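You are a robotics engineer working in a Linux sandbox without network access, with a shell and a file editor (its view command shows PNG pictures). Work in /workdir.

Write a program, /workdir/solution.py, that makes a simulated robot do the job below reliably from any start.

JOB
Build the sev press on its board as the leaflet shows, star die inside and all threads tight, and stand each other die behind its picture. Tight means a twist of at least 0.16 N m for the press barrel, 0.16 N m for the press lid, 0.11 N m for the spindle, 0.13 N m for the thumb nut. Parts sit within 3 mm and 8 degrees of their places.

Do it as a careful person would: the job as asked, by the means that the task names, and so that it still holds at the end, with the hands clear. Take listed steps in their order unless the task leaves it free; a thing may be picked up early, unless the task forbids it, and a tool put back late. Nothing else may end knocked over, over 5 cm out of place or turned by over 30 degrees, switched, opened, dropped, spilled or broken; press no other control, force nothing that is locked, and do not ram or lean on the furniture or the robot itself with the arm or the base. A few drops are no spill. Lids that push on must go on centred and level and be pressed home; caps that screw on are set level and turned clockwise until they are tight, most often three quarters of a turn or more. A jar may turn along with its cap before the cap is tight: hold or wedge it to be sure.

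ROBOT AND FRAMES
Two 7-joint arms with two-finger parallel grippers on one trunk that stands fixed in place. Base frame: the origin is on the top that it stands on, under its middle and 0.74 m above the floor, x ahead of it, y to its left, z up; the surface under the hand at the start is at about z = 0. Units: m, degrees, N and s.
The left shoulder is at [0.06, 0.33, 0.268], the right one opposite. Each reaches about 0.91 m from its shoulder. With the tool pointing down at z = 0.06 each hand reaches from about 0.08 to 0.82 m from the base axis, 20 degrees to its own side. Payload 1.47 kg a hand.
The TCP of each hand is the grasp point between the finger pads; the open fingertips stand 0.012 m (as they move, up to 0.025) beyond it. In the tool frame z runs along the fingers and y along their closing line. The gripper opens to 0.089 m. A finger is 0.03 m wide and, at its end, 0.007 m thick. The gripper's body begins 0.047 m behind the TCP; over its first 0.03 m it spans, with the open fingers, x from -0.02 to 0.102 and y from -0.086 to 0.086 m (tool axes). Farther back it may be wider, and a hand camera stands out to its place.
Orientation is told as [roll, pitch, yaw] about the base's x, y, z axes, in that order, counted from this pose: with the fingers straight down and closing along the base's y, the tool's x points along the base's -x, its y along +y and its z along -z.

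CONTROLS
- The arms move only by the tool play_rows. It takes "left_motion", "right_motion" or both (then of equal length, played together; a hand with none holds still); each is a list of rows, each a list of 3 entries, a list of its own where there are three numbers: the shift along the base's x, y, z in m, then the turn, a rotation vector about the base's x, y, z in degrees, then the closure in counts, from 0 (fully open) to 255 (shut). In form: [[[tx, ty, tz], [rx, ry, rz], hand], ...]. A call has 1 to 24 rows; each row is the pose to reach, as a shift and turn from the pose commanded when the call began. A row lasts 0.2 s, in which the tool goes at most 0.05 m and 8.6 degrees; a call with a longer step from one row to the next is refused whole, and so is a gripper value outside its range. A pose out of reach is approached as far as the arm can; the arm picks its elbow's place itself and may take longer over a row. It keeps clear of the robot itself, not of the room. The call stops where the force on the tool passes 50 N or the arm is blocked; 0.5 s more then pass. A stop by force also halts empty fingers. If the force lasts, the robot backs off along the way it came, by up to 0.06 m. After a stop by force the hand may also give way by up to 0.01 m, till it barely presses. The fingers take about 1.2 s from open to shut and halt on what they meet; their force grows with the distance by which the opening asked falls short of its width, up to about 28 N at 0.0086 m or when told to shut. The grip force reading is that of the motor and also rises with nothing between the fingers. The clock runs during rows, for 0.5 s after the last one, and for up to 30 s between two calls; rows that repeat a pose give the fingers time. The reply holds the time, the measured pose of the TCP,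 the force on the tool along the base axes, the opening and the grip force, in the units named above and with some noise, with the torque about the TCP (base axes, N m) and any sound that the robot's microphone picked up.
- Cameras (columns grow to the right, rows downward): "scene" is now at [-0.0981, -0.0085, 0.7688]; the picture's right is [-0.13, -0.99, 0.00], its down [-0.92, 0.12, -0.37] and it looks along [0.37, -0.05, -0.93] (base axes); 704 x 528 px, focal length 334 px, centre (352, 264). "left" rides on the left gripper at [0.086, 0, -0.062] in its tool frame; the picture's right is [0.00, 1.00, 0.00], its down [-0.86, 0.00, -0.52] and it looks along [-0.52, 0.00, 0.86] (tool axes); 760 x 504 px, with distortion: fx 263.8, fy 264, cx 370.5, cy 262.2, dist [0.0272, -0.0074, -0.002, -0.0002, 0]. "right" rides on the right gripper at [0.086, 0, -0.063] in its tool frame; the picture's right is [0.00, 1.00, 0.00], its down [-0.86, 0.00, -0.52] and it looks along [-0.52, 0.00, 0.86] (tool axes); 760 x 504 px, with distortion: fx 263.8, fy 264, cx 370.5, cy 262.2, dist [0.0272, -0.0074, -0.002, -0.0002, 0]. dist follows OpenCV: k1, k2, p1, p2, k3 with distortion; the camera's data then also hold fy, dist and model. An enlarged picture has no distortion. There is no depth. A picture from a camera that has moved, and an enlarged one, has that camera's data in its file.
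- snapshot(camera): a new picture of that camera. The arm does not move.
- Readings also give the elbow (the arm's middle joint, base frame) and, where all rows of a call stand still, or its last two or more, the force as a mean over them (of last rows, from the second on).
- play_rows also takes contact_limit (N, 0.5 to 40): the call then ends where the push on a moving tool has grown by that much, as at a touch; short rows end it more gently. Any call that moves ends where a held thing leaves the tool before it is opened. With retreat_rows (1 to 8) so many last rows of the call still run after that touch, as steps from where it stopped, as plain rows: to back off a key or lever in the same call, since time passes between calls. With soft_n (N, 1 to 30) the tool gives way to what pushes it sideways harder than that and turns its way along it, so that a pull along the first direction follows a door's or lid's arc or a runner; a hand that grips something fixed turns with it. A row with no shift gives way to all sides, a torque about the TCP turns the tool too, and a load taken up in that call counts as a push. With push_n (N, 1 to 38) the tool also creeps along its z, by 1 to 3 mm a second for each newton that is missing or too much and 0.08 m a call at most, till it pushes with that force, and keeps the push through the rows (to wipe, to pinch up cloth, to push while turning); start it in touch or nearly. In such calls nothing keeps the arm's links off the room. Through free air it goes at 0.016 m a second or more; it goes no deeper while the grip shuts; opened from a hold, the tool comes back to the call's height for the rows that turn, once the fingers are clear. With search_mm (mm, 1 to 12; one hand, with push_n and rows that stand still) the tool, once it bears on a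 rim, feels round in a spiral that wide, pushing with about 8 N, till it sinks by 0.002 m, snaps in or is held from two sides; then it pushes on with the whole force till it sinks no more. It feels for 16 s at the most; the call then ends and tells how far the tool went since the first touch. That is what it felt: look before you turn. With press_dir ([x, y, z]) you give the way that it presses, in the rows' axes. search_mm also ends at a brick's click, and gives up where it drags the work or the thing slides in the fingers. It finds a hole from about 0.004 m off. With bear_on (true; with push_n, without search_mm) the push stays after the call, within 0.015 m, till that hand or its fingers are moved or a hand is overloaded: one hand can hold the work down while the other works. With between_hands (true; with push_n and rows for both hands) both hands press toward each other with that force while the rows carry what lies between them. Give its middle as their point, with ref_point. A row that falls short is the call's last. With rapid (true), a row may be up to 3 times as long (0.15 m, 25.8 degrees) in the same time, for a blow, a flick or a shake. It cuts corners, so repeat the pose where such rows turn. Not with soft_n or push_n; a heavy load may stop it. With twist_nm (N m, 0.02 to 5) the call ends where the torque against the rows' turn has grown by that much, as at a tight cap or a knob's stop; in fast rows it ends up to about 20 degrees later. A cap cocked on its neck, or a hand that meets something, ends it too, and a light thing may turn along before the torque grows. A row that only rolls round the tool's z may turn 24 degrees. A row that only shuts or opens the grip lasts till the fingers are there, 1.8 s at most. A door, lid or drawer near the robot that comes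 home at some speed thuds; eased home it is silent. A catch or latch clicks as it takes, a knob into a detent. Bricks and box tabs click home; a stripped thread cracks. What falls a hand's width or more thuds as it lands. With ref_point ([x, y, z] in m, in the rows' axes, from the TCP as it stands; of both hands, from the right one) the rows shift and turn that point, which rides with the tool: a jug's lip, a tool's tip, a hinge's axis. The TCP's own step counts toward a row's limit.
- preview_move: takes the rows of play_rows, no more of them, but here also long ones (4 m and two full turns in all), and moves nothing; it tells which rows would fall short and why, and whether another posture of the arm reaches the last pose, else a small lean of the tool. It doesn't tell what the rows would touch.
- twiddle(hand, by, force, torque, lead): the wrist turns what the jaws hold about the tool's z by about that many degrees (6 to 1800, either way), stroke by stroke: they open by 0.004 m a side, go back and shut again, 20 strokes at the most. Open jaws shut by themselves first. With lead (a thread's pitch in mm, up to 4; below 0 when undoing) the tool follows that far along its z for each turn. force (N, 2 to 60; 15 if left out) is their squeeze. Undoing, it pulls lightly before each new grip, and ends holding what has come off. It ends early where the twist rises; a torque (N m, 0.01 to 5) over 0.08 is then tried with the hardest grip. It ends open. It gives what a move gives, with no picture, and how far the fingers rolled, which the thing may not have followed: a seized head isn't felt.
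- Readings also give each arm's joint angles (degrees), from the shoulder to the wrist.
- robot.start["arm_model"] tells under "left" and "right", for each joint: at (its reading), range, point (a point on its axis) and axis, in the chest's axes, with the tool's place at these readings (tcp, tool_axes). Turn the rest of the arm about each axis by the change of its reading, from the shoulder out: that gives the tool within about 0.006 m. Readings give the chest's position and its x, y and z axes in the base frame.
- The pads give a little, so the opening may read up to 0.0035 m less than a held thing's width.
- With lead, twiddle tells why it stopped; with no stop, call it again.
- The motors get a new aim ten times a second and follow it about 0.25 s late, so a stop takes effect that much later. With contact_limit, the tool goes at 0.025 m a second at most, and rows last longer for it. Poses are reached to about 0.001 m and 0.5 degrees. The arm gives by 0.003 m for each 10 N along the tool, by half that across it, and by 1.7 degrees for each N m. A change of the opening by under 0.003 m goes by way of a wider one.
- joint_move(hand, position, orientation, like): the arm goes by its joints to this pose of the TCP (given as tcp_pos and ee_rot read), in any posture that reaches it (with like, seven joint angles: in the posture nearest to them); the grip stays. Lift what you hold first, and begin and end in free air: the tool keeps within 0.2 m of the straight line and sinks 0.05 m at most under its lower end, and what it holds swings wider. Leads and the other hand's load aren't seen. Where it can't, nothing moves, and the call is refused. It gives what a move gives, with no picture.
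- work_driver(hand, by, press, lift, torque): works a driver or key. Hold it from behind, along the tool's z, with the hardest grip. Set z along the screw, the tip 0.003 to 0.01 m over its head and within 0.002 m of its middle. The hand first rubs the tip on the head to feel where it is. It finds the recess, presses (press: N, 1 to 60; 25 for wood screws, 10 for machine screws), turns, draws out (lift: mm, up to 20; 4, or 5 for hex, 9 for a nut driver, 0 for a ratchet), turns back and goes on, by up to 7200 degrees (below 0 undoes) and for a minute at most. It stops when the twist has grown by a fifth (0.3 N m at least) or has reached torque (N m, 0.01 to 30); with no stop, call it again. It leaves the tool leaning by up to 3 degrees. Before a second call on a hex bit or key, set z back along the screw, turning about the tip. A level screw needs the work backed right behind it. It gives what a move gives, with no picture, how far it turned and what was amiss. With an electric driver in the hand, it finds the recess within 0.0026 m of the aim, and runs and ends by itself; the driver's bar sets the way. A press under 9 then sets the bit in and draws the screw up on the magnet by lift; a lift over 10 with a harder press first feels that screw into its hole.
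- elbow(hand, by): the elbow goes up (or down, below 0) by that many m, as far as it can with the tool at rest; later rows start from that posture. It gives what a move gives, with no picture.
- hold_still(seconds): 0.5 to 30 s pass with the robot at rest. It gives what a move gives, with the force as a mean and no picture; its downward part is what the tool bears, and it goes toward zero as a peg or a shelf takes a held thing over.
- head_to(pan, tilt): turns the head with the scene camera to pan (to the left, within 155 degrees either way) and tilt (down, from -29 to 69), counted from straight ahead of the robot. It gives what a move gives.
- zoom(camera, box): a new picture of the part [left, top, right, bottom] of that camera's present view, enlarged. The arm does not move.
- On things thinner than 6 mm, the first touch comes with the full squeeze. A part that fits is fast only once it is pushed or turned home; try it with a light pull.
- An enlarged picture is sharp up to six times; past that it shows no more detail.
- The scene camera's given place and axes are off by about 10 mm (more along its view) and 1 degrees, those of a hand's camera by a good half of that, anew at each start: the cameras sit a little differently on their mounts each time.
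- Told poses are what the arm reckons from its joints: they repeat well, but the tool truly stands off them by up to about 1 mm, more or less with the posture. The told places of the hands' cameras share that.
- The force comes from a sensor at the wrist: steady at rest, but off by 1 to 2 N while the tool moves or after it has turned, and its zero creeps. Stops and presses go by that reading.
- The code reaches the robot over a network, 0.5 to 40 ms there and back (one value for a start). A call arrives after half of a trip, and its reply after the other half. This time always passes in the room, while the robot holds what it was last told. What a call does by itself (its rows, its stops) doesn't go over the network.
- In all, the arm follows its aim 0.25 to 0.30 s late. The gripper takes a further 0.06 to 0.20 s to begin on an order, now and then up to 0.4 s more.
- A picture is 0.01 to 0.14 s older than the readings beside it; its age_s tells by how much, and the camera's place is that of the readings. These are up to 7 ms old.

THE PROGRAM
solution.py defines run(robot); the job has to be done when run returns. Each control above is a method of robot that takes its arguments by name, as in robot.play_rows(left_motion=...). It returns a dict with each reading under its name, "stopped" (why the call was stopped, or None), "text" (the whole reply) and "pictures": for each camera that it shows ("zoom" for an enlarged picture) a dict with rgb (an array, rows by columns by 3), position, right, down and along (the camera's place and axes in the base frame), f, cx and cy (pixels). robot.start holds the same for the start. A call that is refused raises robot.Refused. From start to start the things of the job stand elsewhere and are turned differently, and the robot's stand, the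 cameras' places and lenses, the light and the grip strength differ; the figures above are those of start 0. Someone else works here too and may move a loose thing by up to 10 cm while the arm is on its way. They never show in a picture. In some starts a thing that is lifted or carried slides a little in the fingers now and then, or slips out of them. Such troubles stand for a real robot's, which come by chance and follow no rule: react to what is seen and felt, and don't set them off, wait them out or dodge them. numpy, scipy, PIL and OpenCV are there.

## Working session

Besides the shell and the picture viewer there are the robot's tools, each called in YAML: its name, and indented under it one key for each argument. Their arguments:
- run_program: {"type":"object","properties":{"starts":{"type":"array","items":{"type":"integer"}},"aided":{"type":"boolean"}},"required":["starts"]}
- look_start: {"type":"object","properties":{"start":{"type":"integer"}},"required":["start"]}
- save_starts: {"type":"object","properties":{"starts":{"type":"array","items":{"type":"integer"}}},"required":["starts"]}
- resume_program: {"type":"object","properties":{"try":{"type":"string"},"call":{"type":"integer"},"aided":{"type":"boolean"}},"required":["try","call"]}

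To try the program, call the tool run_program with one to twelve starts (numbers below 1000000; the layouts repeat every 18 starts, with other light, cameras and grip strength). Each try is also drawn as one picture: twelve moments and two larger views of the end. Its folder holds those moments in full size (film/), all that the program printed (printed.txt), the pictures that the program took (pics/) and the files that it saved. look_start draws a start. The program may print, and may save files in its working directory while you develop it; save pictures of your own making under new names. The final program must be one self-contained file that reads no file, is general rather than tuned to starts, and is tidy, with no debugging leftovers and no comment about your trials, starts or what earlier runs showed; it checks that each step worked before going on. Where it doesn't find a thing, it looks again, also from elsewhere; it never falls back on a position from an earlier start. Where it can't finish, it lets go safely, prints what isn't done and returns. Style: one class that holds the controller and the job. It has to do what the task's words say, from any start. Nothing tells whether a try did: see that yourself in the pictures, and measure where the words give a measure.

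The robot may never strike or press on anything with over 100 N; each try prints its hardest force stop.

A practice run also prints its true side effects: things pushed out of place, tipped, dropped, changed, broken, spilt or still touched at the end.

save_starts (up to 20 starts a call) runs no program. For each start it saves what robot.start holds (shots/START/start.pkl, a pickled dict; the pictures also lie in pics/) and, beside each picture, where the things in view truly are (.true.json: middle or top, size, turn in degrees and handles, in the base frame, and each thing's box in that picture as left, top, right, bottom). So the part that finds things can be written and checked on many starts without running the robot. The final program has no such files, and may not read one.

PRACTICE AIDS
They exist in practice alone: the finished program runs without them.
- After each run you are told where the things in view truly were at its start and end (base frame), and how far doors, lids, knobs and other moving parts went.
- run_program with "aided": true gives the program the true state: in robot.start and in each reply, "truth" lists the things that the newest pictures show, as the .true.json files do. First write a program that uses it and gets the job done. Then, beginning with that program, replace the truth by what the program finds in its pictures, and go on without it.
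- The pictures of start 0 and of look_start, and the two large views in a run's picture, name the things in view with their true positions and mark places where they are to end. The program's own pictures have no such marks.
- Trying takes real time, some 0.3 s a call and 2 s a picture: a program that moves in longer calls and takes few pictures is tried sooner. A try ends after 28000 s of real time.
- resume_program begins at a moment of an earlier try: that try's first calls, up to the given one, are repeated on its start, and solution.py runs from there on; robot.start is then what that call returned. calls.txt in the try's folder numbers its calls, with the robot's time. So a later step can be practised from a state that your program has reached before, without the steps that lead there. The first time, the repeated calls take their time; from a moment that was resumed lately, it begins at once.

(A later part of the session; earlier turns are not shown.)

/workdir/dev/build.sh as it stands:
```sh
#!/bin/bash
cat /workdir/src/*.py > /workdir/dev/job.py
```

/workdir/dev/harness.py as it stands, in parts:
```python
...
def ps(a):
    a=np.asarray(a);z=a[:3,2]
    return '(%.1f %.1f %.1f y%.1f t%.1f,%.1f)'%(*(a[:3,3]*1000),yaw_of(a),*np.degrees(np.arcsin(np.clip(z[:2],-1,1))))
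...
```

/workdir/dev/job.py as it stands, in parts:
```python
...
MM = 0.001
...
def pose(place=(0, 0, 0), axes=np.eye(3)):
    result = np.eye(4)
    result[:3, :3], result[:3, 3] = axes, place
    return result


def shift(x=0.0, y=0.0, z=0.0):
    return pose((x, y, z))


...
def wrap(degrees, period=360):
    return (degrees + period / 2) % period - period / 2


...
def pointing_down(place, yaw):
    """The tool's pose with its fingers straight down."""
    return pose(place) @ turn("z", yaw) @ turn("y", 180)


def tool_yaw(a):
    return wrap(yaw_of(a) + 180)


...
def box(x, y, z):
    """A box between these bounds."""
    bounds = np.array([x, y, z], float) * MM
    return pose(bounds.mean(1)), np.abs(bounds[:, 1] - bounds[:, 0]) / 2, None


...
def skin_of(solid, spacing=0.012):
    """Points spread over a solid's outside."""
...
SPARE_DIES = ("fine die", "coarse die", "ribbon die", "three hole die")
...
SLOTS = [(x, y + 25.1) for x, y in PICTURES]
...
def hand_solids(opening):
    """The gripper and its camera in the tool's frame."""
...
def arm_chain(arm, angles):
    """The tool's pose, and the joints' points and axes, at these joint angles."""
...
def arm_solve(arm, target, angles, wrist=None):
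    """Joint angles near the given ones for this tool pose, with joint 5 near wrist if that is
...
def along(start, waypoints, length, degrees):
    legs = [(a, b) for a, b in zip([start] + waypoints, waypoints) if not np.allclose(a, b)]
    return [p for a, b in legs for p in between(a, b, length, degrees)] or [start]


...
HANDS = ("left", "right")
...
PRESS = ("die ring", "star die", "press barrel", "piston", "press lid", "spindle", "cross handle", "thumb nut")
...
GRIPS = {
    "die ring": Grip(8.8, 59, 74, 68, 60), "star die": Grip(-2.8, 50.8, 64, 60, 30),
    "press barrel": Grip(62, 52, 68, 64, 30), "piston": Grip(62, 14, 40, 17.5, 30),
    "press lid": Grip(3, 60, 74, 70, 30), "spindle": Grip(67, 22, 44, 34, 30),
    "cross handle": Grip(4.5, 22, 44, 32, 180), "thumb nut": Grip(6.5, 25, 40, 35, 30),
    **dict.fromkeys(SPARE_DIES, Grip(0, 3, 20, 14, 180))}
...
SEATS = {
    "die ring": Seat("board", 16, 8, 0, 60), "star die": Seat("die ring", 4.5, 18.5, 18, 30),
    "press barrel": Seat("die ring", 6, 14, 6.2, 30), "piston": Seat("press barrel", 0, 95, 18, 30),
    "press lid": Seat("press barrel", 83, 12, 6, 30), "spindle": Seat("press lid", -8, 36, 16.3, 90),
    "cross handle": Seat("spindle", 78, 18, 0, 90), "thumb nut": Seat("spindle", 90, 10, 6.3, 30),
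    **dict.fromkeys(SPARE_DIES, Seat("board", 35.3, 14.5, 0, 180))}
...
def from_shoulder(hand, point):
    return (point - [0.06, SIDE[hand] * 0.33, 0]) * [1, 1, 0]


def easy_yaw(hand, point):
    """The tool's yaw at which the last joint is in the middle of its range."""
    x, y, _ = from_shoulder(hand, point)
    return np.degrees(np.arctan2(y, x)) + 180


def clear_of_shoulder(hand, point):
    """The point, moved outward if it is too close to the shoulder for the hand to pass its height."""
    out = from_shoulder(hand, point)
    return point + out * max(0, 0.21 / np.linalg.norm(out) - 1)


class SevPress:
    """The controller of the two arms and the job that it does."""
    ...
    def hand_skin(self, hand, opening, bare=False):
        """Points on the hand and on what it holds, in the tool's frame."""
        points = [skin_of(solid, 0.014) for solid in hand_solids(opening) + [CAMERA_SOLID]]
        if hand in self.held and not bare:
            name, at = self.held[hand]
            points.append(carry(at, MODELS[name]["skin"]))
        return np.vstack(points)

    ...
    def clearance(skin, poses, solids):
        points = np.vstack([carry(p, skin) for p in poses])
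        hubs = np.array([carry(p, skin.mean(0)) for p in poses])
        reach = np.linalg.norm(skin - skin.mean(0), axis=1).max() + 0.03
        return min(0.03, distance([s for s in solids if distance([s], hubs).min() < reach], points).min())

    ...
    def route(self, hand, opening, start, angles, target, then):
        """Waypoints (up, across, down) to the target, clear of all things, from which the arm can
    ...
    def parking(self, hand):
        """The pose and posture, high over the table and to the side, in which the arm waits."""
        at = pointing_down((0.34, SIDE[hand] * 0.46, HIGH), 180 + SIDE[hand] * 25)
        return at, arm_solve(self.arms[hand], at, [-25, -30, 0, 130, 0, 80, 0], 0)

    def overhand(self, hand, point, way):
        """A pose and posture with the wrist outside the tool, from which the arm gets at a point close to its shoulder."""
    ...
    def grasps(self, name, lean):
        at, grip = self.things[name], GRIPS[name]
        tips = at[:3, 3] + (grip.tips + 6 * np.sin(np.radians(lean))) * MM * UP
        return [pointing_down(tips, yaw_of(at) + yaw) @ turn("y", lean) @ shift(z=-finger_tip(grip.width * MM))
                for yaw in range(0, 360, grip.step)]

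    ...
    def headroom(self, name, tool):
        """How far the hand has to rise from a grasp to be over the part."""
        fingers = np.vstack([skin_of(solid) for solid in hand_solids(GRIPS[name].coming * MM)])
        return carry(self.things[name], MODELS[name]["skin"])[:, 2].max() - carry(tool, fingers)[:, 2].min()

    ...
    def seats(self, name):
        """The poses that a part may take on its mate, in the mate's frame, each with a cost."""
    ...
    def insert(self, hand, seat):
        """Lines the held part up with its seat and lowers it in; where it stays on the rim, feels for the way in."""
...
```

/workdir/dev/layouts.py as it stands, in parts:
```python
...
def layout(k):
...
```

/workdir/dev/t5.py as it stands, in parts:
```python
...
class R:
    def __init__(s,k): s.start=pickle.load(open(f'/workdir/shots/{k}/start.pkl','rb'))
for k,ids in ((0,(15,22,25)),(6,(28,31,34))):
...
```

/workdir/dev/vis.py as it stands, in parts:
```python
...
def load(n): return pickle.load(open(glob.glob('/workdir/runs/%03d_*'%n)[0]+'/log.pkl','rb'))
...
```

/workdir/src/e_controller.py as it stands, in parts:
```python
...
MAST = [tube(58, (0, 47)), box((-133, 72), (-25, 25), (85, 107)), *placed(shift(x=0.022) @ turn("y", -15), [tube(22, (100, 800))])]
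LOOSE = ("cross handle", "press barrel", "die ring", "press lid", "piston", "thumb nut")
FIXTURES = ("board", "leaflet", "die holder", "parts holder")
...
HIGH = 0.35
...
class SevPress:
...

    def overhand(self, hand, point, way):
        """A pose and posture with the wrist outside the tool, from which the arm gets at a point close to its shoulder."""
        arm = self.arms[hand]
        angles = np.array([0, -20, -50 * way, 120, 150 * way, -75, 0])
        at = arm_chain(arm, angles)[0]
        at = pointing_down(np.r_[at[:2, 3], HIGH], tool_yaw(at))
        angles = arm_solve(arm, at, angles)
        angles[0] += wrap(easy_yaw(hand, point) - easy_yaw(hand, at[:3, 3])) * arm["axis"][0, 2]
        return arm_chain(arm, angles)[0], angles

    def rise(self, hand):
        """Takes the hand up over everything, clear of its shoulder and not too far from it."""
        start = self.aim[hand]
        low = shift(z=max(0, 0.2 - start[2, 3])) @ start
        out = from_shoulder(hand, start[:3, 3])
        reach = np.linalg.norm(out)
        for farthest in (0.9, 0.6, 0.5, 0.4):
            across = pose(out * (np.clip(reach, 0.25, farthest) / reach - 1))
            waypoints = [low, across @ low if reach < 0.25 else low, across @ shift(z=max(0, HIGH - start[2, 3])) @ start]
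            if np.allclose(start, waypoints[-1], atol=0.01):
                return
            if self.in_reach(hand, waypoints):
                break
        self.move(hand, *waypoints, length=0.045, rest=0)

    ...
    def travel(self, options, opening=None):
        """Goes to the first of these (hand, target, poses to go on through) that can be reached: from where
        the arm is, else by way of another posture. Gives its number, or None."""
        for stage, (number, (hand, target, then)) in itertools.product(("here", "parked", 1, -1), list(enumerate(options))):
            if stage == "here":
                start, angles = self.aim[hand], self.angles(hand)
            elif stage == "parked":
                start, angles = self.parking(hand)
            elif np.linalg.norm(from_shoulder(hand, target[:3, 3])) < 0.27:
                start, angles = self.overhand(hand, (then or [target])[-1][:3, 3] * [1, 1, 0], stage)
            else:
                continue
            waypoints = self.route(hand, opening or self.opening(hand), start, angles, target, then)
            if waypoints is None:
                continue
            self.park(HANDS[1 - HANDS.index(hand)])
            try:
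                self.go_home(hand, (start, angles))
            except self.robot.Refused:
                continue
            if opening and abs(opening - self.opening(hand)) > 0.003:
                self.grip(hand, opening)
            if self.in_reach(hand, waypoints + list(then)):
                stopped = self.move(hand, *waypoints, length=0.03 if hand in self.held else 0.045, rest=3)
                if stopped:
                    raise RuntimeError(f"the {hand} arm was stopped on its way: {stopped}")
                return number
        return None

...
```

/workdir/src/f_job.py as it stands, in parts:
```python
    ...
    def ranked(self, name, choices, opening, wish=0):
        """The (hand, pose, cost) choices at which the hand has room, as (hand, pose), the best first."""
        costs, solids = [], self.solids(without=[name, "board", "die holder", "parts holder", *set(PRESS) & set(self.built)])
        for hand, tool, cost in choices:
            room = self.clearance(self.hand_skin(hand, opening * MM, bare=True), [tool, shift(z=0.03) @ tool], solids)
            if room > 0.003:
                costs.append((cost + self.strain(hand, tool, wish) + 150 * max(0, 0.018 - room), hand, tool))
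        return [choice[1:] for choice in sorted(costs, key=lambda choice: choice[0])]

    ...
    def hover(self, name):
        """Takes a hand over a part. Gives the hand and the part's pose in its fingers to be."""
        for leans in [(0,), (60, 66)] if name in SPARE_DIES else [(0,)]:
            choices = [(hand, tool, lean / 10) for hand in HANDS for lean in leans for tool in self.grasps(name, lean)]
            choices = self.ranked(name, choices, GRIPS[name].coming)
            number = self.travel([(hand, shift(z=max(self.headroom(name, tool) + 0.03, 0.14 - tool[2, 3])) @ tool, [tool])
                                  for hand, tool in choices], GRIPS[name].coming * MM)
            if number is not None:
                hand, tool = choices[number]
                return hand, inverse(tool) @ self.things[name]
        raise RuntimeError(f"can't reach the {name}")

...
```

```bash
cd /workdir && grep -h RESULT runs/021_*/out.txt | sed 's/, /,/g' | cut -c1-220; grep -h 'REFUSED' runs/021_*/out.txt | cut -c1-260 | sort | uniq -c | head
```

```text
RESULT 0 coarse die r123 right lean60 q[-8,-66,82,159,16,91,114] calls 14 -> lean60 q[-35,-49,96,133,7,91,127] calls 2 44s
RESULT 0 three hole die r182 right lean0 q[78,-39,-48,154,147,-59,-35] calls 3 -> lean0 q[92,-25,-31,151,164,-51,-18] calls 2 20s
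RESULT 0 press lid r149 left lean0 q[148,-36,-31,158,158,-55,-17] calls 25 -> lean0 q[-4,-35,68,138,37,62,12] calls 7 38s
RESULT 1 press barrel r135 left lean0 q[111,-44,-34,162,153,-60,2] calls 17 -> lean0 q[149,-47,-81,130,129,-69,-59] calls 2 25s
RESULT 2 coarse die r183 left lean0 q[35,47,57,83,-40,72,30] calls 4 -> lean0 q[-12,36,80,117,-41,63,-25] calls 2 16s
RESULT 2 piston r143 left lean0 q[89,-33,-23,159,165,-54,102] calls 26 -> lean0 q[163,-44,-87,108,135,-80,-55] calls 4 33s
RESULT 4 thumb nut r144 left lean0 q[40,-35,-27,159,162,-55,64] calls 5 -> lean0 q[-13,-41,41,139,26,76,42] calls 8 33s
RESULT 7 coarse die r173 left lean0 q[36,43,54,86,-36,70,7] calls 4 -> lean0 q[3,32,66,109,-34,61,-24] calls 2 15s
RESULT 7 star die r185 right lean0 q[42,-30,-41,152,156,-54,17] calls 4 -> lean0 q[7,5,47,127,-5,50,14] calls 6 35s
RESULT 6 coarse die r175 right lean0 q[97,-33,-41,154,154,-55,-16] calls 14 -> lean0 q[154,-61,-72,139,122,-79,-153] calls 3 37s
RESULT 6 star die r138 right lean0 q[41,-36,-24,160,162,-55,68] calls 4 -> lean0 q[4,-16,61,138,18,50,-5] calls 6 36s
RESULT 6 press barrel r152 left lean0 q[108,-42,-39,159,151,-59,-14] calls 27 -> lean0 q[-6,-43,63,147,43,64,24] calls 6 37s
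RESULT 6 press lid r175 left lean0 q[17,-34,-40,154,154,-55,14] calls 4 -> lean0 q[-5,-45,61,146,42,67,24] calls 6 37s
RESULT 6 thumb nut r135 left lean0 q[79,-45,-35,162,152,-61,-2] calls 25 -> lean0 q[168,-28,-84,112,151,-74,-83] calls 3 30s
RESULT 10 coarse die r127 right lean60 q[-14,-62,83,154,15,92,118] calls 14 -> lean60 q[-50,-55,100,126,7,87,119] calls 2 38s
RESULT 10 three hole die r184 right lean0 q[82,-38,-48,154,148,-58,-28] calls 3 -> lean0 q[110,-21,-59,142,157,-52,-23] calls 2 22s
RESULT 10 piston r259 left lean0 q[-2,-27,79,134,32,56,-12] calls 4 -> lean0 q[-7,-24,60,128,23,67,-18] calls 2 14s
RESULT 11 star die r176 left lean0 q[39,47,53,80,-38,71,9] calls 7 -> lean0 q[-87,41,126,152,-38,61,33] calls 2 19s
RESULT 12 press lid r166 left lean0 q[118,-39,-42,157,150,-58,-17] calls 29 -> lean0 q[-10,-14,55,136,15,53,36] calls 6 37s
RESULT 13 coarse die r149 right lean0 q[79,-43,-39,160,150,-60,-23] calls 13 -> lean0 q[133,-20,-92,128,154,-54,-29] calls 2 34s
RESULT 13 die ring r149  FAIL can't reach the die ring 21s
RESULT 14 coarse die r162 right lean0 q[115,-39,-40,157,152,-58,11] calls 8 -> lean60 q[135,38,-59,148,79,-27,-3] calls 2 30s
RESULT 16 press barrel r168 left lean0 q[23,-79,32,174,31,84,94] calls 16 -> lean0 q[0,7,58,126,-8,50,74] calls 2 18s
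RESULT 17 coarse die r183 right lean0 q[-12,-94,49,169,50,101,80] calls 6 -> lean0 q[-26,-60,67,147,55,76,98] calls 2 16s
RESULT 17 die ring r212 right lean0 q[-5,-21,99,125,26,54,-52] calls 5 -> lean0 q[-36,-11,101,128,14,51,-92] calls 4 17s
RESULT 17 press lid r139 left lean0 q[76,-36,-26,160,162,-55,77] calls 24 -> lean0 q[156,-11,-94,126,166,-54,-82] calls 3 29s
RESULT 17 thumb nut r175 left lean0 q[71,-46,-49,157,143,-63,-45] calls 4 -> lean0 q[141,-20,-72,118,160,-70,-98] calls 2 29s
RESULT 3 coarse die r122  FAIL can't reach the coarse die 30s
RESULT 3 three hole die r182 right lean0 q[76,-43,-50,155,144,-61,-41] calls 3 -> lean0 q[120,-20,-84,132,155,-54,-34] calls 2 20s
RESULT 3 star die r186 right lean0 q[11,-32,-44,152,154,-55,10] calls 6 -> lean0 q[9,-9,33,138,6,50,-18] calls 6 38s
RESULT 3 press lid r185 right lean0 q[31,43,58,90,-39,69,39] calls 5 -> lean0 q[-54,45,106,135,-47,69,-37] calls 2 17s
RESULT 5 press barrel r316 right lean0 q[0,-70,70,142,62,86,23] calls 3 -> lean0 q[-36,-31,65,142,34,57,-79] calls 2 14s
RESULT 8 die ring r145 left lean0 q[105,-34,-25,158,163,-54,76] calls 15 -> lean0 q[19,16,39,114,-13,54,-18] calls 6 36s
RESULT 9 star die r178 right lean0 q[62,-33,-41,154,155,-55,14] calls 4 -> lean0 q[18,26,47,106,-22,58,14] calls 6 34s
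      1   #55 joint_move REFUSED it found no way there; nothing moved
```

```bash
cd /workdir && cat dev/pv.sh; cat dev/layouts.py; f=$(grep -l 'RESULT 13 die ring' runs/021_*/out.txt); n=$(grep -n 'RESULT 13 die ring' $f | cut -d: -f1); m=$(grep -n 'RESULT 13 coarse' $f | cut -d: -f1); sed -n "$m,${n}p" $f | dev/pv.sh | cut -c1-260 | head -50
```

```text
#!/bin/bash
sed 's/preview //; s/ hand would fall short://; s/(1 is at the shoulder)//; s/the arm would meet //; s/another posture of the arm reaches the last pose/OTHER/; s/no clear posture reaches the last pose from here/NONE/; s/; it does with the tool turned by/ lean/; s/ degrees about the base axes//; s/ degrees/d/'
import sys,json,glob;sys.path.insert(0,'/workdir/dev')
from harness import *
NM={'press board':'board','sev press leaflet':'leaflet'}
def layout(k):
    T={}
    for f in glob.glob(f'/workdir/shots/{k}/pics/*.true.json'):
        j=json.load(open(f));j=j if isinstance(j,list) else j.get('things',j.get('truth'))
        for t in j: T[NM.get(t['name'],t['name'])]=t
    th={n:shift(*t['centre'][:2])@turn('z',t['yaw']) for n,t in T.items() if n in FIXTURES+LOOSE}
    if 'die holder' in th:
        for n,y in zip(('coarse die','three hole die','fine die','ribbon die'),(-90,-30,30,90)): th[n]=th['die holder']@shift(0,y*MM,0.0294)@STANDING
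    if 'parts holder' in th:
        th['star die']=th['parts holder']@shift(0,-.04,.0255);th['spindle']=th['parts holder']@shift(0,.04,.012)
    return th
if __name__=='__main__':
    for k in range(18):
        th=layout(k);out=[]
        for n,at in th.items():
            if n in FIXTURES: continue
            r=[np.hypot(at[0,3]-.06,at[1,3]-y) for y in(.33,-.33)]
            if min(r)<0.215 or at[0,3]<0.16: out.append('%s(%d,%d r%d/%d)'%(n.split()[-1] if 'die' not in n[-3:] else n.split()[0],*(at[:2,3]*1000),*(np.array(r)*1000)))
        p=carry(th['board'],np.array([-.065,0,0]))
        print(k,'pocket(%d,%d)'%tuple(p[:2]*1000),*out,'MISSING' if len(th)<16 else '',[n for n in FIXTURES+LOOSE if n not in th] or '')
    st=pickle.load(open('/workdir/shots/0/start.pkl','rb'));print(st['arm_model']['left']['range'])
RESULT 13 coarse die r149 right lean0 q[79, -43, -39, 160, 150, -60, -23] calls 13 -> lean0 q[133, -20, -92, 128, 154, -54, -29] calls 2 34s
> hover die ring
  #19 t35.9 play_ r2  p[340.1, -460.0, 349.9] r[-0.1, 0.2, 154.9] F[-0.4, 0.18, 0.21] Tz0.0 w73.6/0.1 q[-24, -33, 0, 127, 0, 86, 0]
  #20 right row 4, 5, 6, 7 (row 4: the other arm; short by 0.018 m and 3.0d; NONE lean [-1.0, 15.0, 0.0])
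  #21 right row 4, 5, 6, 7 (row 4: the other arm; short by 0.016 m and 1.0d; NONE lean [12.0, 9.0, 0.0])
  #22 right row 5, 6, 7 (row 5: the other arm; short by 0.098 m and 0.0d; NONE lean [14.0, -6.0, 0.0])
  #23 right row 3, 4, 5, 6, 7 (row 3: the robot's body; short by 0.027 m and 47.0d; NONE lean [3.0, 15.0, 0.0])
  #24 right row 4, 5, 6, 7 (row 4: the other arm; short by 0.019 m and 2.0d; NONE lean [-1.0, 15.0, 0.0])
  #25 right row 5, 6, 7, 8 (row 5: the other arm; short by 0.018 m and 3.0d; NONE lean [-1.0, 15.0, 0.0])
  #26 right row 5, 6, 7, 8 (row 5: the other arm; short by 0.016 m and 1.0d; NONE lean [12.0, 9.0, 0.0])
  #27 right row 6, 7, 8 (row 6: the other arm; short by 0.098 m and 0.0d; NONE lean [14.0, -6.0, 0.0])
  #28 right row 4, 5, 6, 7, 8 (row 4: the robot's body; short by 0.027 m and 47.0d; NONE lean [3.0, 15.0, 0.0])
  #29 right row 5, 6, 7, 8 (row 5: the other arm; short by 0.018 m and 2.0d; NONE lean [-1.0, 15.0, 0.0])
  #30 t43.0 joint l  p[242.8, 97.0, 350.2] r[0.2, 0.1, -88.4] F[-1.7, -1.4, 1.7] Tz0.02 w20.0/0.1 q[137, -22, -63, 105, 160, -86, -12]
  #31 t44.8 play_ l2  p[242.8, 97.0, 350.1] r[0.2, 0.0, -88.4] F[-1.84, -1.33, 1.78] Tz0.01 w74.0/0.0 q[137, -22, -63, 105, 160, -86, -12]
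  #32 left row 9 (row 9: the robot's body; short by 0.054 m and 0.0d; NONE lean [-1.0, 15.0, 0.0])
  #33 t50.0 joint l  p[339.5, 460.8, 349.7] r[-0.2, -0.1, -154.9] F[-2.6, -2.0, 2.5] Tz0.03 w74.0/0.1 q[-24, -33, -1, 127, -1, 86, 1]
  #34 t54.7 joint l  p[243.0, 97.2, 349.6] r[-0.1, 0.1, -15.1] F[0.4, 0.4, -0.2] Tz-0.01 w74.0/0.0 q[-31, -20, 63, 104, -162, -85, 14]
  #35 left row 8, 9 (row 8: the robot's body; short by 0.046 m and 0.0d; NONE lean [-1.0, 15.0, 0.0])
RESULT 13 die ring r149  FAIL can't reach the die ring 21s
```

```bash
cd /workdir && f=$(grep -l 'RESULT 3 coarse' runs/021_*/out.txt); n=$(grep -n 'RESULT 3 coarse' $f | cut -d: -f1); m=$(grep -n 'RESULT 3 three' $f | cut -d: -f1); sed -n "1,${n}p" $f | dev/pv.sh | cut -c1-300 | tail -32
```

```text
> hover coarse die
  #2 t2.1 play_ l1  p[371.9, 123.0, 349.8] r[0.0, 0.0, 0.1] F[-0.1, -0.1, -0.4] Tz0.01 w88.8/0.0 q[61, -22, -22, 117, -8, 84, -138]
  #3 t5.6 joint l  p[340.4, 460.1, 349.7] r[0.0, 0.0, -154.8] F[-0.3, 0.5, 0.6] Tz0.0 w88.8/0.1 q[-24, -33, -1, 127, 0, 86, 1]
  #5 t6.6 play_ r2  p[405.9, -222.3, 351.0] r[0.1, -0.2, 0.1] F[0.5, -0.1, 0.3] Tz-0.01 w88.8/0.0 q[78, -35, -43, 118, -23, 89, -140]
  #6 t11.6 joint r  p[355.8, -339.6, 349.6] r[-0.2, 0.1, 34.8] F[0.6, 0.2, 0.0] Tz-0.01 w88.8/0.0 q[79, -19, -62, 104, 163, -85, -15]
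  #7 t13.6 play_ r2  p[355.9, -339.6, 349.5] r[-0.2, 0.1, 34.8] F[0.65, 0.23, 0.02] Tz-0.01 w20.0/0.1 q[79, -19, -62, 104, 163, -85, -15]
  #8 right row 7, 9 (row 7: the robot's body; short by 0.01 m and 0.0d; NONE lean [-1.0, 15.0, 0.0])
  #9 t18.3 joint r  p[339.8, -460.0, 349.9] r[0.1, 0.2, 155.0] F[0.9, 0.4, -0.5] Tz-0.01 w20.0/0.1 q[-25, -33, 0, 127, 0, 86, 0]
  #10 t22.5 joint r  p[355.9, -339.4, 350.1] r[0.0, 0.0, -38.4] F[-0.1, 0.4, -0.1] Tz-0.01 w20.0/0.0 q[-84, -19, 63, 104, -163, -85, 15]
  #11 right row 7, 8, 9 (row 7: the robot's body; short by 0.063 m and 0.0d; NONE lean [-1.0, 15.0, 0.0])
  #12 t27.8 joint r  p[340.1, -460.1, 350.3] r[0.1, -0.1, 154.9] F[0.7, 0.6, -0.6] Tz-0.01 w20.0/0.0 q[-25, -33, 0, 126, 0, 86, 0]
  #13 t29.8 play_ l2  p[339.8, 460.1, 349.8] r[0.0, 0.0, -154.9] F[-0.2, 0.5, 0.86] Tz0.0 w20.0/0.1 q[-24, -33, -1, 127, 0, 86, 1]
  #14 left row 5, 6, 7 (row 5: the other arm; short by 0.105 m and 0.0d; NONE lean [-11.0, 4.0, -9.0])
  #15 left row 5, 6, 7 (row 5: the other arm; short by 0.112 m and 0.0d; NONE lean [-11.0, 3.0, -10.0])
  #16 right row 8 (row 8: the robot's body; short by 0.032 m and 0.0d; NONE lean [-11.0, 4.0, -9.0])
  #17 right row 8 (row 8: the robot's body; short by 0.036 m and 0.0d; NONE lean [-11.0, 3.0, -10.0])
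  #18 left row 6, 7, 8 (row 6: the other arm; short by 0.104 m and 0.0d; NONE lean [-11.0, 4.0, -9.0])
  #19 left row 6, 7, 8 (row 6: the other arm; short by 0.113 m and 0.0d; NONE lean [-11.0, 3.0, -10.0])
  #20 right row 9 (row 9: the robot's body; short by 0.032 m and 0.0d; NONE lean [-11.0, 4.0, -9.0])
  #21 right row 9 (row 9: the robot's body; short by 0.036 m and 0.0d; NONE lean [-11.0, 3.0, -10.0])
RESULT 3 coarse die r122  FAIL can't reach the coarse die 30s
```

```bash
cd /workdir && cat > dev/why.py <<'EOF'
import sys;sys.path.insert(0,'/workdir/dev')
from harness import *
from layouts import layout
class R:
    Refused=Exception
    def __init__(s,k): s.start=pickle.load(open(f'/workdir/shots/{k}/start.pkl','rb'))
def mk(k,done=()):
    s=SevPress(R(k));s.things=layout(k);s.slots=dict(zip(SPARE_DIES,SLOTS))
    for n in done:
        s.origin=s.things[n];s.things[n]=s.things[SEATS[n].mate]@s.seats(n)[0][0];s.built.append(n)
    return s
if __name__=='__main__':
    k=int(sys.argv[1]);name=sys.argv[2];leans=eval(sys.argv[3]) if len(sys.argv)>3 else [0]
    order=list(SPARE_DIES)+list(PRESS)
    s=mk(k,order[:order.index(name)] if name not in SPARE_DIES else ())
    at=s.things[name];print(ps(at))
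    for n,a in s.things.items():
        d=np.linalg.norm(a[:2,3]-at[:2,3])
        if d<0.2: print('  ',n,ps(a),round(d*1000))
    for hand in HANDS:
      if np.linalg.norm(from_shoulder(hand,at[:3,3]))>0.3: continue
      for lean in leans:
        for tool in s.grasps(name,lean):
            solids=s.solids(without=[name,'board','die holder','parts holder',*set(PRESS)&set(s.built)])
            room=s.clearance(s.hand_skin(hand,GRIPS[name].coming*MM,bare=True),[tool,shift(z=.03)@tool],solids)
            target=shift(z=max(s.headroom(name,tool)+0.03,0.14-tool[2,3]))@tool
            rs=[s.route(hand,GRIPS[name].coming*MM,*st,target,[tool]) is not None for st in (s.parking(hand),s.overhand(hand,tool[:3,3],1),s.overhand(hand,tool[:3,3],-1))]
            print(hand,lean,'off %.0f'%wrap(tool_yaw(tool)-easy_yaw(hand,tool[:3,3])),'room %.1f'%(room*1000),rs)
EOF
python dev/why.py 13 'die ring'; python dev/why.py 3 'coarse die' '[0,60,66,75]'; python dev/why.py 0 'coarse die' '[0,60,66,75]'
```

```text
(152.0 213.0 0.0 y-25.0 t0.0,0.0)
   die ring (152.0 213.0 0.0 y-25.0 t0.0,0.0) 0
   piston (307.0 245.0 0.0 y142.0 t0.0,0.0) 158
   press lid (275.0 130.0 0.0 y136.0 t0.0,0.0) 148
left 0 off -153 room 7.2 [False, False, False]
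left 0 off -93 room 21.6 [False, False, False]
left 0 off -33 room 30.0 [False, False, False]
left 0 off 27 room 30.0 [False, False, False]
left 0 off 87 room 21.6 [False, False, False]
left 0 off 147 room 15.8 [False, True, True]
(182.3 -333.8 29.4 y-85.0 t-85.0,-5.0)
   parts holder (218.0 -468.0 0.0 y-82.0 t0.0,0.0) 139
   die holder (272.0 -326.0 0.0 y-85.0 t0.0,0.0) 90
   coarse die (182.3 -333.8 29.4 y-85.0 t-85.0,-5.0) 0
   three hole die (242.1 -328.6 29.4 y-85.0 t-85.0,-5.0) 60
   fine die (301.9 -323.4 29.4 y-85.0 t-85.0,-5.0) 120
   ribbon die (361.7 -318.2 29.4 y-85.0 t-85.0,-5.0) 180
   star die (178.4 -473.6 25.5 y-82.0 t0.0,0.0) 140
   spindle (257.6 -462.4 12.0 y-82.0 t0.0,0.0) 149
right 0 off 97 room 9.4 [False, False, True]
right 0 off -83 room 9.4 [False, True, False]
right 60 off 106 room -4.4 [True, False, False]
right 60 off -93 room 18.5 [True, False, False]
right 66 off 107 room -4.1 [True, False, False]
right 66 off -94 room 21.2 [True, False, False]
right 75 off 107 room -4.7 [True, False, False]
right 75 off -94 room 13.7 [True, False, False]
(181.0 -310.0 29.4 y-90.0 t-90.0,-0.0)
   die holder (271.0 -310.0 0.0 y-90.0 t0.0,0.0) 90
   parts holder (301.0 -455.0 0.0 y-81.0 t0.0,0.0) 188
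   coarse die (181.0 -310.0 29.4 y-90.0 t-90.0,-0.0) 0
   three hole die (241.0 -310.0 29.4 y-90.0 t-90.0,-0.0) 60
   fine die (301.0 -310.0 29.4 y-90.0 t-90.0,-0.0) 120
   ribbon die (361.0 -310.0 29.4 y-90.0 t-90.0,-0.0) 180
   star die (261.5 -461.3 25.5 y-81.0 t0.0,0.0) 171
right 0 off 81 room 8.6 [False, False, True]
right 0 off -99 room 8.6 [False, True, False]
right 60 off 91 room 15.3 [True, False, False]
right 60 off -109 room 30.0 [True, False, False]
right 66 off 91 room 17.7 [True, False, False]
right 66 off -109 room 30.0 [True, False, False]
right 75 off 92 room 2.5 [True, False, False]
right 75 off -110 room 30.0 [True, False, False]
```

```bash
cd /workdir && cat > /tmp/t1.py <<'EOF'
import sys;sys.path.insert(0,'/workdir/dev')
from why import *
order=list(SPARE_DIES)+list(PRESS)
s=mk(13,order[:4]);hand='left';arm=s.arms[hand];print(arm['range'].T)
for q in ([148,-36,-31,158,158,-55,-17],[111,-44,-34,162,153,-60,2],[40,-35,-27,159,162,-55,64],[137,-22,-63,105,160,-86,-12]):
    t=arm_chain(arm,np.array(q))[0];print(ps(t),'off',wrap(tool_yaw(t)-easy_yaw(hand,t[:3,3])), arm_chain(arm,np.array(q))[1][3:,:].round(3).tolist())
name='die ring'
for tool in s.grasps(name,0):
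  off=wrap(tool_yaw(tool)-easy_yaw(hand,tool[:3,3]))
  if abs(off)<40:
    target=shift(z=max(s.headroom(name,tool)+0.03,0.14-tool[2,3]))@tool
    for way in (1,-1):
        st,q=s.overhand(hand,tool[:3,3],way);print('off',off,'way',way,q.round())
        b=clear_of_shoulder(hand,np.r_[target[:2,3],.35])
        wps=[pose(b,target[:3,:3]),pose(np.r_[b[:2],.2],target[:3,:3]),pose(np.r_[target[:2,3],.2],target[:3,:3]),target,tool]
        for p in along(st,wps,.04,20):
            q=arm_solve(arm,p,q)
            if q is None: print('none');break
            print('   ',ps(p),q.round())
EOF
python /tmp/t1.py | awk 'NR<7 || NR%2==0'
```

```text
[[-175. -116. -175.   -3. -175.  -95. -175.]
 [ 175.  118.  175.  181.  175.  178.  175.]]
(34.9 178.5 150.9 y28.2 t-0.3,-0.9) off 127.58585695566842 [[0.189, 0.379, 0.531], [-0.017, 0.128, 0.399], [-0.017, 0.128, 0.399], [0.036, 0.181, 0.301]]
(142.8 225.5 149.0 y82.4 t0.3,0.4) off 134.04418631029353 [[0.149, 0.48, 0.509], [0.129, 0.149, 0.395], [0.129, 0.149, 0.395], [0.142, 0.224, 0.299]]
(199.6 335.2 149.3 y-144.1 t-0.8,-0.2) off -146.2023231835292 [[-0.024, 0.432, 0.535], [0.27, 0.3, 0.395], [0.27, 0.3, 0.395], [0.202, 0.336, 0.299]]
(242.1 98.9 349.0 y90.6 t0.4,0.4) off 142.400756726986 [[0.156, 0.356, 0.549], [0.257, 0.023, 0.595], [0.257, 0.023, 0.595], [0.241, 0.098, 0.499]]
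    (236.9 104.9 350.0 y72.0 t0.0,-0.0) [138. -26. -60. 107. 158. -87. -26.]
    (225.1 119.9 350.0 y32.8 t0.0,-0.0) [145. -38. -54. 112. 150. -92. -51.]
    (213.3 134.9 350.0 y-6.5 t-0.0,-0.0) [153. -50. -49. 117. 144. -99. -76.]
    (201.6 149.9 350.0 y-45.7 t-0.0,-0.0) [ 162.  -61.  -43.  123.  141. -106. -101.]
    (189.8 164.9 350.0 y-85.0 t-0.0,0.0) [ 172.  -71.  -37.  128.  142. -114. -124.]
    (189.8 164.9 275.0 y-85.0 t-0.0,0.0) [ 169.  -78.  -42.  141.  136. -108. -123.]
    (189.8 164.9 200.0 y-85.0 t-0.0,0.0) [ 165.  -85.  -51.  151.  127. -102. -122.]
    (152.0 213.0 200.0 y-85.0 t-0.0,0.0) [ 162.  -84.  -41.  161.  139.  -98. -116.]
    (152.0 213.0 140.0 y-85.0 t-0.0,0.0) [ 159.  -88.  -52.  169.  128.  -95. -115.]
    (152.0 213.0 66.6 y-85.0 t-0.0,0.0) [ 154.  -88.  -73.  175.  107.  -89. -115.]
off -33.17884763521562 way -1 [ -31.  -20.   63.  104. -162.  -85.   14.]
    (225.3 119.8 350.0 y-158.5 t0.0,-0.0) [ -35.  -33.   54.  111. -154.  -89.   36.]
    (207.6 142.4 350.0 y-121.8 t0.0,-0.0) [ -41.  -45.   47.  118. -148.  -95.   58.]
    (189.8 164.9 350.0 y-85.0 t0.0,0.0) [ -49.  -56.   41.  124. -146. -102.   79.]
    (189.8 164.9 275.0 y-85.0 t-0.0,0.0) [ -46.  -60.   46.  137. -141.  -93.   78.]
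    (189.8 164.9 200.0 y-85.0 t-0.0,0.0) [ -45.  -62.   53.  148. -134.  -83.   76.]
    (152.0 213.0 200.0 y-85.0 t-0.0,0.0) [ -38.  -66.   41.  157. -143.  -83.   71.]
    (152.0 213.0 140.0 y-85.0 t-0.0,0.0) [ -38.  -65.   50.  165. -135.  -75.   69.]
    (152.0 213.0 66.6 y-85.0 t-0.0,0.0) [ -40.  -58.   64.  172. -120.  -61.   63.]
off 26.821152364784382 way 1 [134. -20. -63. 104. 162. -85. -14.]
    (225.1 119.9 350.0 y52.8 t0.0,-0.0) [139. -33. -54. 111. 153. -90. -37.]
    (207.5 142.4 350.0 y13.9 t0.0,-0.0) [146. -46. -47. 118. 148. -96. -61.]
    (189.8 164.9 350.0 y-25.0 t-0.0,0.0) [ 155.  -58.  -41.  125.  146. -103.  -84.]
    (189.8 164.9 275.0 y-25.0 t-0.0,0.0) [152. -62. -46. 137. 141. -94. -82.]
    (189.8 164.9 200.0 y-25.0 t-0.0,0.0) [150. -64. -54. 148. 133. -85. -80.]
    (152.0 213.0 200.0 y-25.0 t-0.0,0.0) [144. -67. -41. 158. 142. -85. -76.]
    (152.0 213.0 140.0 y-25.0 t-0.0,0.0) [143. -67. -50. 165. 134. -76. -74.]
    (152.0 213.0 66.6 y-25.0 t-0.0,0.0) [145. -60. -65. 172. 118. -64. -68.]
off 26.821152364784382 way -1 [ -31.  -20.   63.  104. -162.  -85.   14.]
    (231.3 112.3 350.0 y-157.5 t0.0,-0.0) [ -37.  -32.   57.  109. -154.  -89.   38.]
    (219.4 127.3 350.0 y-119.6 t0.0,-0.0) [ -44.  -44.   52.  115. -147.  -95.   62.]
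    (207.6 142.4 350.0 y-81.8 t0.0,0.0) [ -52.  -55.   46.  120. -143. -102.   86.]
    (195.7 157.4 350.0 y-43.9 t0.0,0.0) [ -62.  -65.   40.  125. -142. -109.  109.]
    (189.8 164.9 312.5 y-25.0 t-0.0,0.0) [ -65.  -73.   40.  134. -140. -109.  119.]
    (189.8 164.9 237.5 y-25.0 t-0.0,0.0) [ -61.  -80.   47.  146. -132. -103.  118.]
    (170.9 189.0 200.0 y-25.0 t-0.0,0.0) [ -58.  -82.   47.  156. -133.  -99.  115.]
    (152.0 213.0 170.0 y-25.0 t-0.0,0.0) [ -55.  -84.   46.  165. -134.  -95.  111.]
    (152.0 213.0 103.3 y-25.0 t-0.0,0.0) [ -51.  -86.   61.  172. -119.  -90.  110.]
    (152.0 213.0 29.8 y-25.0 t-0.0,0.0) [-50. -82.  84. 176. -96. -82. 109.]
```

```bash
cd /workdir && python - <<'EOF'
import re
p='src/e_controller.py';t=open(p).read()
a=t.index('    def overhand(');b=t.index('    def rise(')
t=t[:a]+'''    def overhand(self, hand, target, way):
        """A pose and posture with the wrist outside the tool, from which the arm gets at a target close to its shoulder."""
        arm = self.arms[hand]
        angles = np.array([0, -20, -50 * way, 120, 150 * way, -75, 0])
        at = arm_chain(arm, angles)[0]
        at = pointing_down(np.r_[at[:2, 3], HIGH], tool_yaw(at))
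        angles = arm_solve(arm, at, angles)
        swing = wrap(easy_yaw(hand, target[:3, 3]) - easy_yaw(hand, at[:3, 3]))
        angles[0] += swing * arm["axis"][0, 2]
        angles[6] = wrap(angles[6] + (tool_yaw(target) - tool_yaw(at) - swing) * arm_chain(arm, angles)[2][6, 2])
        angles = np.clip(angles, arm["range"][:, 0] + 8, arm["range"][:, 1] - 8)
        return arm_chain(arm, angles)[0], angles

'''+t[b:]
t=t.replace('self.overhand(hand, (then or [target])[-1][:3, 3] * [1, 1, 0], stage)','self.overhand(hand, target, stage)')
t=t.replace('LOOSE = (','TABLE = box((-200, 900), (-900, 900), (-30, 0))\nLOOSE = (')
open(p,'w').write(t)
p='src/f_job.py';t=open(p).read()
t=t.replace('''            room = self.clearance(self.hand_skin(hand, opening * MM, bare=True), [tool, shift(z=0.03) @ tool], solids)
''','''            room = min(self.clearance(self.hand_skin(hand, opening * MM, bare=True), [tool, shift(z=0.03) @ tool], solids),
                       self.clearance(skin_of(hand_solids(opening * MM)[1]), [tool], self.solids() + [TABLE]))
''').replace('(60, 66)]','(60, 66, 75)]')
open(p,'w').write(t)
EOF
dev/build.sh; sed -i 's/s.overhand(hand,tool\[:3,3\],/s.overhand(hand,tool,/g' dev/why.py; python dev/why.py 13 'die ring' | tail -6; python dev/why.py 0 'press lid' | tail -12
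sed -i 's/^GROUPS=.*/GROUPS={1:[0,1,2,4],2:[3,8,9,10],11:[6,12],12:[13,14,16,17]}/' dev/reach.py; cp dev/reach.py solution.py
```

```text
left 0 off -153 room 7.2 [False, False, False]
left 0 off -93 room 21.6 [False, True, True]
left 0 off -33 room 30.0 [False, False, True]
left 0 off 27 room 30.0 [False, True, False]
left 0 off 87 room 21.6 [False, True, True]
left 0 off 147 room 15.8 [False, True, True]
left 0 off 68 room 21.5 [False, True, True]
left 0 off 98 room 20.4 [False, True, True]
left 0 off 128 room 30.0 [False, True, True]
left 0 off 158 room 2.4 [False, False, False]
left 0 off -172 room 0.6 [False, False, False]
left 0 off -142 room 23.2 [False, True, False]
left 0 off -112 room 21.5 [False, True, True]
left 0 off -82 room 20.4 [False, True, False]
left 0 off -52 room 30.0 [False, False, False]
left 0 off -22 room 30.0 [False, False, False]
left 0 off 8 room 30.0 [False, True, False]
left 0 off 38 room 30.0 [False, True, False]
```

run_program:
  starts: [1,2,11,12]
  aided: true

```text
start 1: the program ran to its end; ended at 225 s after 144 calls; force stops 0; side effects: none; picture: runs/022_start1/film.png
truly, at the start (base frame, m): press board middle [0.297, 0.061, 0.012], turned -95.0 degrees; die ring middle [0.325, 0.349, 0.01], turned -50.0 degrees; fine die middle [0.346, -0.154, 0.029], turned -101.0 degrees; coarse die middle [0.228, -0.131, 0.029], turned -101.0 degrees; ribbon die middle [0.405, -0.165, 0.029], turned -101.0 degrees; three hole die middle [0.287, -0.142, 0.029], turned -101.0 degrees; star die middle [0.289, -0.321, 0.026], turned -67.0 degrees; piston middle [0.301, 0.254, 0.037], turned -69.0 degrees; cross handle middle [0.462, 0.169, 0.008], turned 51.0 degrees; press barrel middle [0.143, 0.224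, 0.048], turned -127.0 degrees; press lid middle [0.29, 0.523, 0.014], turned -83.0 degrees; spindle middle [0.362, -0.29, 0.062], turned -67.0 degrees; thumb nut middle [0.507, 0.418, 0.01], turned -147.0 degrees; die holder middle [0.316, -0.148, 0.009], turned -101.0 degrees; parts holder middle [0.326, -0.305, 0.02], turned -67.0 degrees; sev press leaflet middle [0.641, 0.106, 0.133], turned -93.0 degrees
truly, at the end (base frame, m): press board middle [0.297, 0.061, 0.012], turned -95.0 degrees; die ring middle [0.325, 0.349, 0.01], turned -50.0 degrees; fine die middle [0.346, -0.154, 0.029], turned -101.0 degrees; coarse die middle [0.228, -0.131, 0.029], turned -101.0 degrees; ribbon die middle [0.405, -0.165, 0.029], turned -101.0 degrees; three hole die middle [0.287, -0.142, 0.029], turned -101.0 degrees; star die middle [0.289, -0.321, 0.026], turned -67.0 degrees; piston middle [0.301, 0.254, 0.037], turned -69.0 degrees; cross handle middle [0.462, 0.169, 0.008], turned 51.0 degrees; press barrel middle [0.188, 0.167, 0.048], turned -126.0 degrees; press lid middle [0.29, 0.523, 0.014], turned -83.0 degrees; spindle middle [0.362, -0.29, 0.062], turned -67.0 degrees; thumb nut middle [0.507, 0.418, 0.01], turned -147.0 degrees; parts holder middle [0.326, -0.305, 0.02], turned -67.0 degrees

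start 2: the program ran to its end; ended at 263 s after 140 calls; force stops 0; side effects: none; picture: runs/022_start2/film.png
truly, at the start (base frame, m): press board middle [0.311, 0.012, 0.012], turned -112.0 degrees; die ring middle [0.298, 0.338, 0.01], turned -17.0 degrees; fine die middle [0.34, -0.215, 0.029], turned -66.0 degrees; coarse die middle [0.231, -0.264, 0.029], turned -66.0 degrees; ribbon die middle [0.395, -0.19, 0.029], turned -66.0 degrees; three hole die middle [0.286, -0.24, 0.029], turned -66.0 degrees; star die middle [0.26, -0.363, 0.026], turned -94.0 degrees; piston middle [0.147, 0.216, 0.037], turned 174.0 degrees; cross handle middle [0.324, 0.195, 0.008], turned 3.0 degrees; press barrel middle [0.487, 0.343, 0.048], turned 177.0 degrees; press lid middle [0.497, 0.04, 0.014], turned 83.0 degrees; spindle middle [0.34, -0.368, 0.062], turned -94.0 degrees; thumb nut middle [0.257, 0.253, 0.01], turned 160.0 degrees; die holder middle [0.313, -0.227, 0.009], turned -66.0 degrees; parts holder middle [0.3, -0.366, 0.02], turned -94.0 degrees; sev press leaflet middle [0.658, 0.003, 0.133], turned -94.0 degrees
truly, at the end (base frame, m): press board middle [0.311, 0.012, 0.012], turned -112.0 degrees; die ring middle [0.298, 0.338, 0.01], turned -17.0 degrees; fine die middle [0.34, -0.215, 0.029], turned -66.0 degrees; coarse die middle [0.231, -0.264, 0.029], turned -66.0 degrees; ribbon die middle [0.395, -0.19, 0.029], turned -66.0 degrees; three hole die middle [0.286, -0.24, 0.029], turned -66.0 degrees; star die middle [0.26, -0.363, 0.026], turned -94.0 degrees; piston middle [0.147, 0.216, 0.037], turned 174.0 degrees; cross handle middle [0.324, 0.195, 0.008], turned 3.0 degrees; press barrel middle [0.487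, 0.343, 0.048], turned 177.0 degrees; press lid middle [0.497, 0.04, 0.014], turned 83.0 degrees; spindle middle [0.34, -0.368, 0.062], turned -94.0 degrees; thumb nut middle [0.257, 0.253, 0.01], turned 160.0 degrees; parts holder middle [0.3, -0.366, 0.02], turned -94.0 degrees; die holder middle [0.313, -0.227, 0.009], turned -66.0 degrees

start 11: the program ran to its end; ended at 215 s after 152 calls; force stops 0; side effects: none; picture: runs/022_start11/film.png
truly, at the start (base frame, m): press board middle [0.31, 0.077, 0.012], turned -94.0 degrees; die ring middle [0.279, 0.51, 0.01], turned 166.0 degrees; fine die middle [0.333, -0.156, 0.029], turned -87.0 degrees; coarse die middle [0.213, -0.162, 0.029], turned -87.0 degrees; ribbon die middle [0.393, -0.153, 0.029], turned -87.0 degrees; three hole die middle [0.273, -0.159, 0.029], turned -87.0 degrees; star die middle [0.227, -0.274, 0.026], turned -116.0 degrees; piston middle [0.365, 0.413, 0.037], turned 32.0 degrees; cross handle middle [0.493, -0.021, 0.008], turned 82.0 degrees; press barrel middle [0.367, 0.282, 0.048], turned 159.0 degrees; press lid middle [0.498, 0.377, 0.014], turned 92.0 degrees; spindle middle [0.298, -0.31, 0.062], turned -116.0 degrees; thumb nut middle [0.268, 0.256, 0.01], turned 127.0 degrees; die holder middle [0.303, -0.158, 0.009], turned -87.0 degrees; sev press leaflet middle [0.66, 0.105, 0.133], turned -88.0 degrees; parts holder middle [0.263, -0.292, 0.02], turned -116.0 degrees
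truly, at the end (base frame, m): press board middle [0.31, 0.077, 0.012], turned -94.0 degrees; die ring middle [0.279, 0.51, 0.01], turned 166.0 degrees; fine die middle [0.333, -0.156, 0.029], turned -87.0 degrees; coarse die middle [0.213, -0.162, 0.029], turned -87.0 degrees; ribbon die middle [0.393, -0.153, 0.029], turned -87.0 degrees; three hole die middle [0.273, -0.159, 0.029], turned -87.0 degrees; star die middle [0.227, -0.274, 0.026], turned -116.0 degrees; piston middle [0.365, 0.413, 0.037], turned 32.0 degrees; cross handle middle [0.493, -0.021, 0.008], turned 82.0 degrees; press barrel middle [0.367, 0.282, 0.048], turned 159.0 degrees; press lid middle [0.498, 0.377, 0.014], turned 92.0 degrees; spindle middle [0.298, -0.31, 0.062], turned -116.0 degrees; thumb nut middle [0.268, 0.256, 0.01], turned 127.0 degrees; parts holder middle [0.263, -0.292, 0.02], turned -116.0 degrees

start 12: the program ran to its end; ended at 204 s after 141 calls; force stops 0; side effects: none; picture: runs/022_start12/film.png
truly, at the start (base frame, m): press board middle [0.339, -0.027, 0.012], turned -89.0 degrees; die ring middle [0.188, -0.083, 0.01], turned -88.0 degrees; fine die middle [0.432, -0.258, 0.029], turned -89.0 degrees; coarse die middle [0.312, -0.259, 0.029], turned -89.0 degrees; ribbon die middle [0.492, -0.258, 0.029], turned -89.0 degrees; three hole die middle [0.372, -0.259, 0.029], turned -89.0 degrees; star die middle [0.328, -0.359, 0.026], turned -105.0 degrees; piston middle [0.485, -0.097, 0.037], turned -37.0 degrees; cross handle middle [0.391, 0.195, 0.008], turned -112.0 degrees; press barrel middle [0.483, 0.143, 0.048], turned -7.0 degrees; press lid middle [0.159, 0.197, 0.014], turned 123.0 degrees; spindle middle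 [0.406, -0.38, 0.062], turned -105.0 degrees; thumb nut middle [0.273, 0.392, 0.01], turned -100.0 degrees; die holder middle [0.402, -0.259, 0.009], turned -89.0 degrees; parts holder middle [0.367, -0.37, 0.02], turned -105.0 degrees; sev press leaflet middle [0.658, -0.026, 0.133], turned -93.0 degrees
truly, at the end (base frame, m): press board middle [0.339, -0.027, 0.012], turned -89.0 degrees; die ring middle [0.188, -0.083, 0.01], turned -88.0 degrees; fine die middle [0.432, -0.258, 0.029], turned -89.0 degrees; coarse die middle [0.312, -0.259, 0.029], turned -89.0 degrees; ribbon die middle [0.492, -0.258, 0.029], turned -89.0 degrees; three hole die middle [0.372, -0.259, 0.029], turned -89.0 degrees; star die middle [0.328, -0.359, 0.026], turned -105.0 degrees; piston middle [0.485, -0.097, 0.037], turned -37.0 degrees; cross handle middle [0.391, 0.195, 0.008], turned -112.0 degrees; press barrel middle [0.483, 0.143, 0.048], turned -7.0 degrees; press lid middle [0.159, 0.197, 0.014], turned 123.0 degrees; spindle middle [0.406, -0.38, 0.062], turned -105.0 degrees; thumb nut middle [0.273, 0.392, 0.01], turned -100.0 degrees; parts holder middle [0.367, -0.37, 0.02], turned -105.0 degrees; die holder middle [0.402, -0.259, 0.009], turned -89.0 degrees
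```

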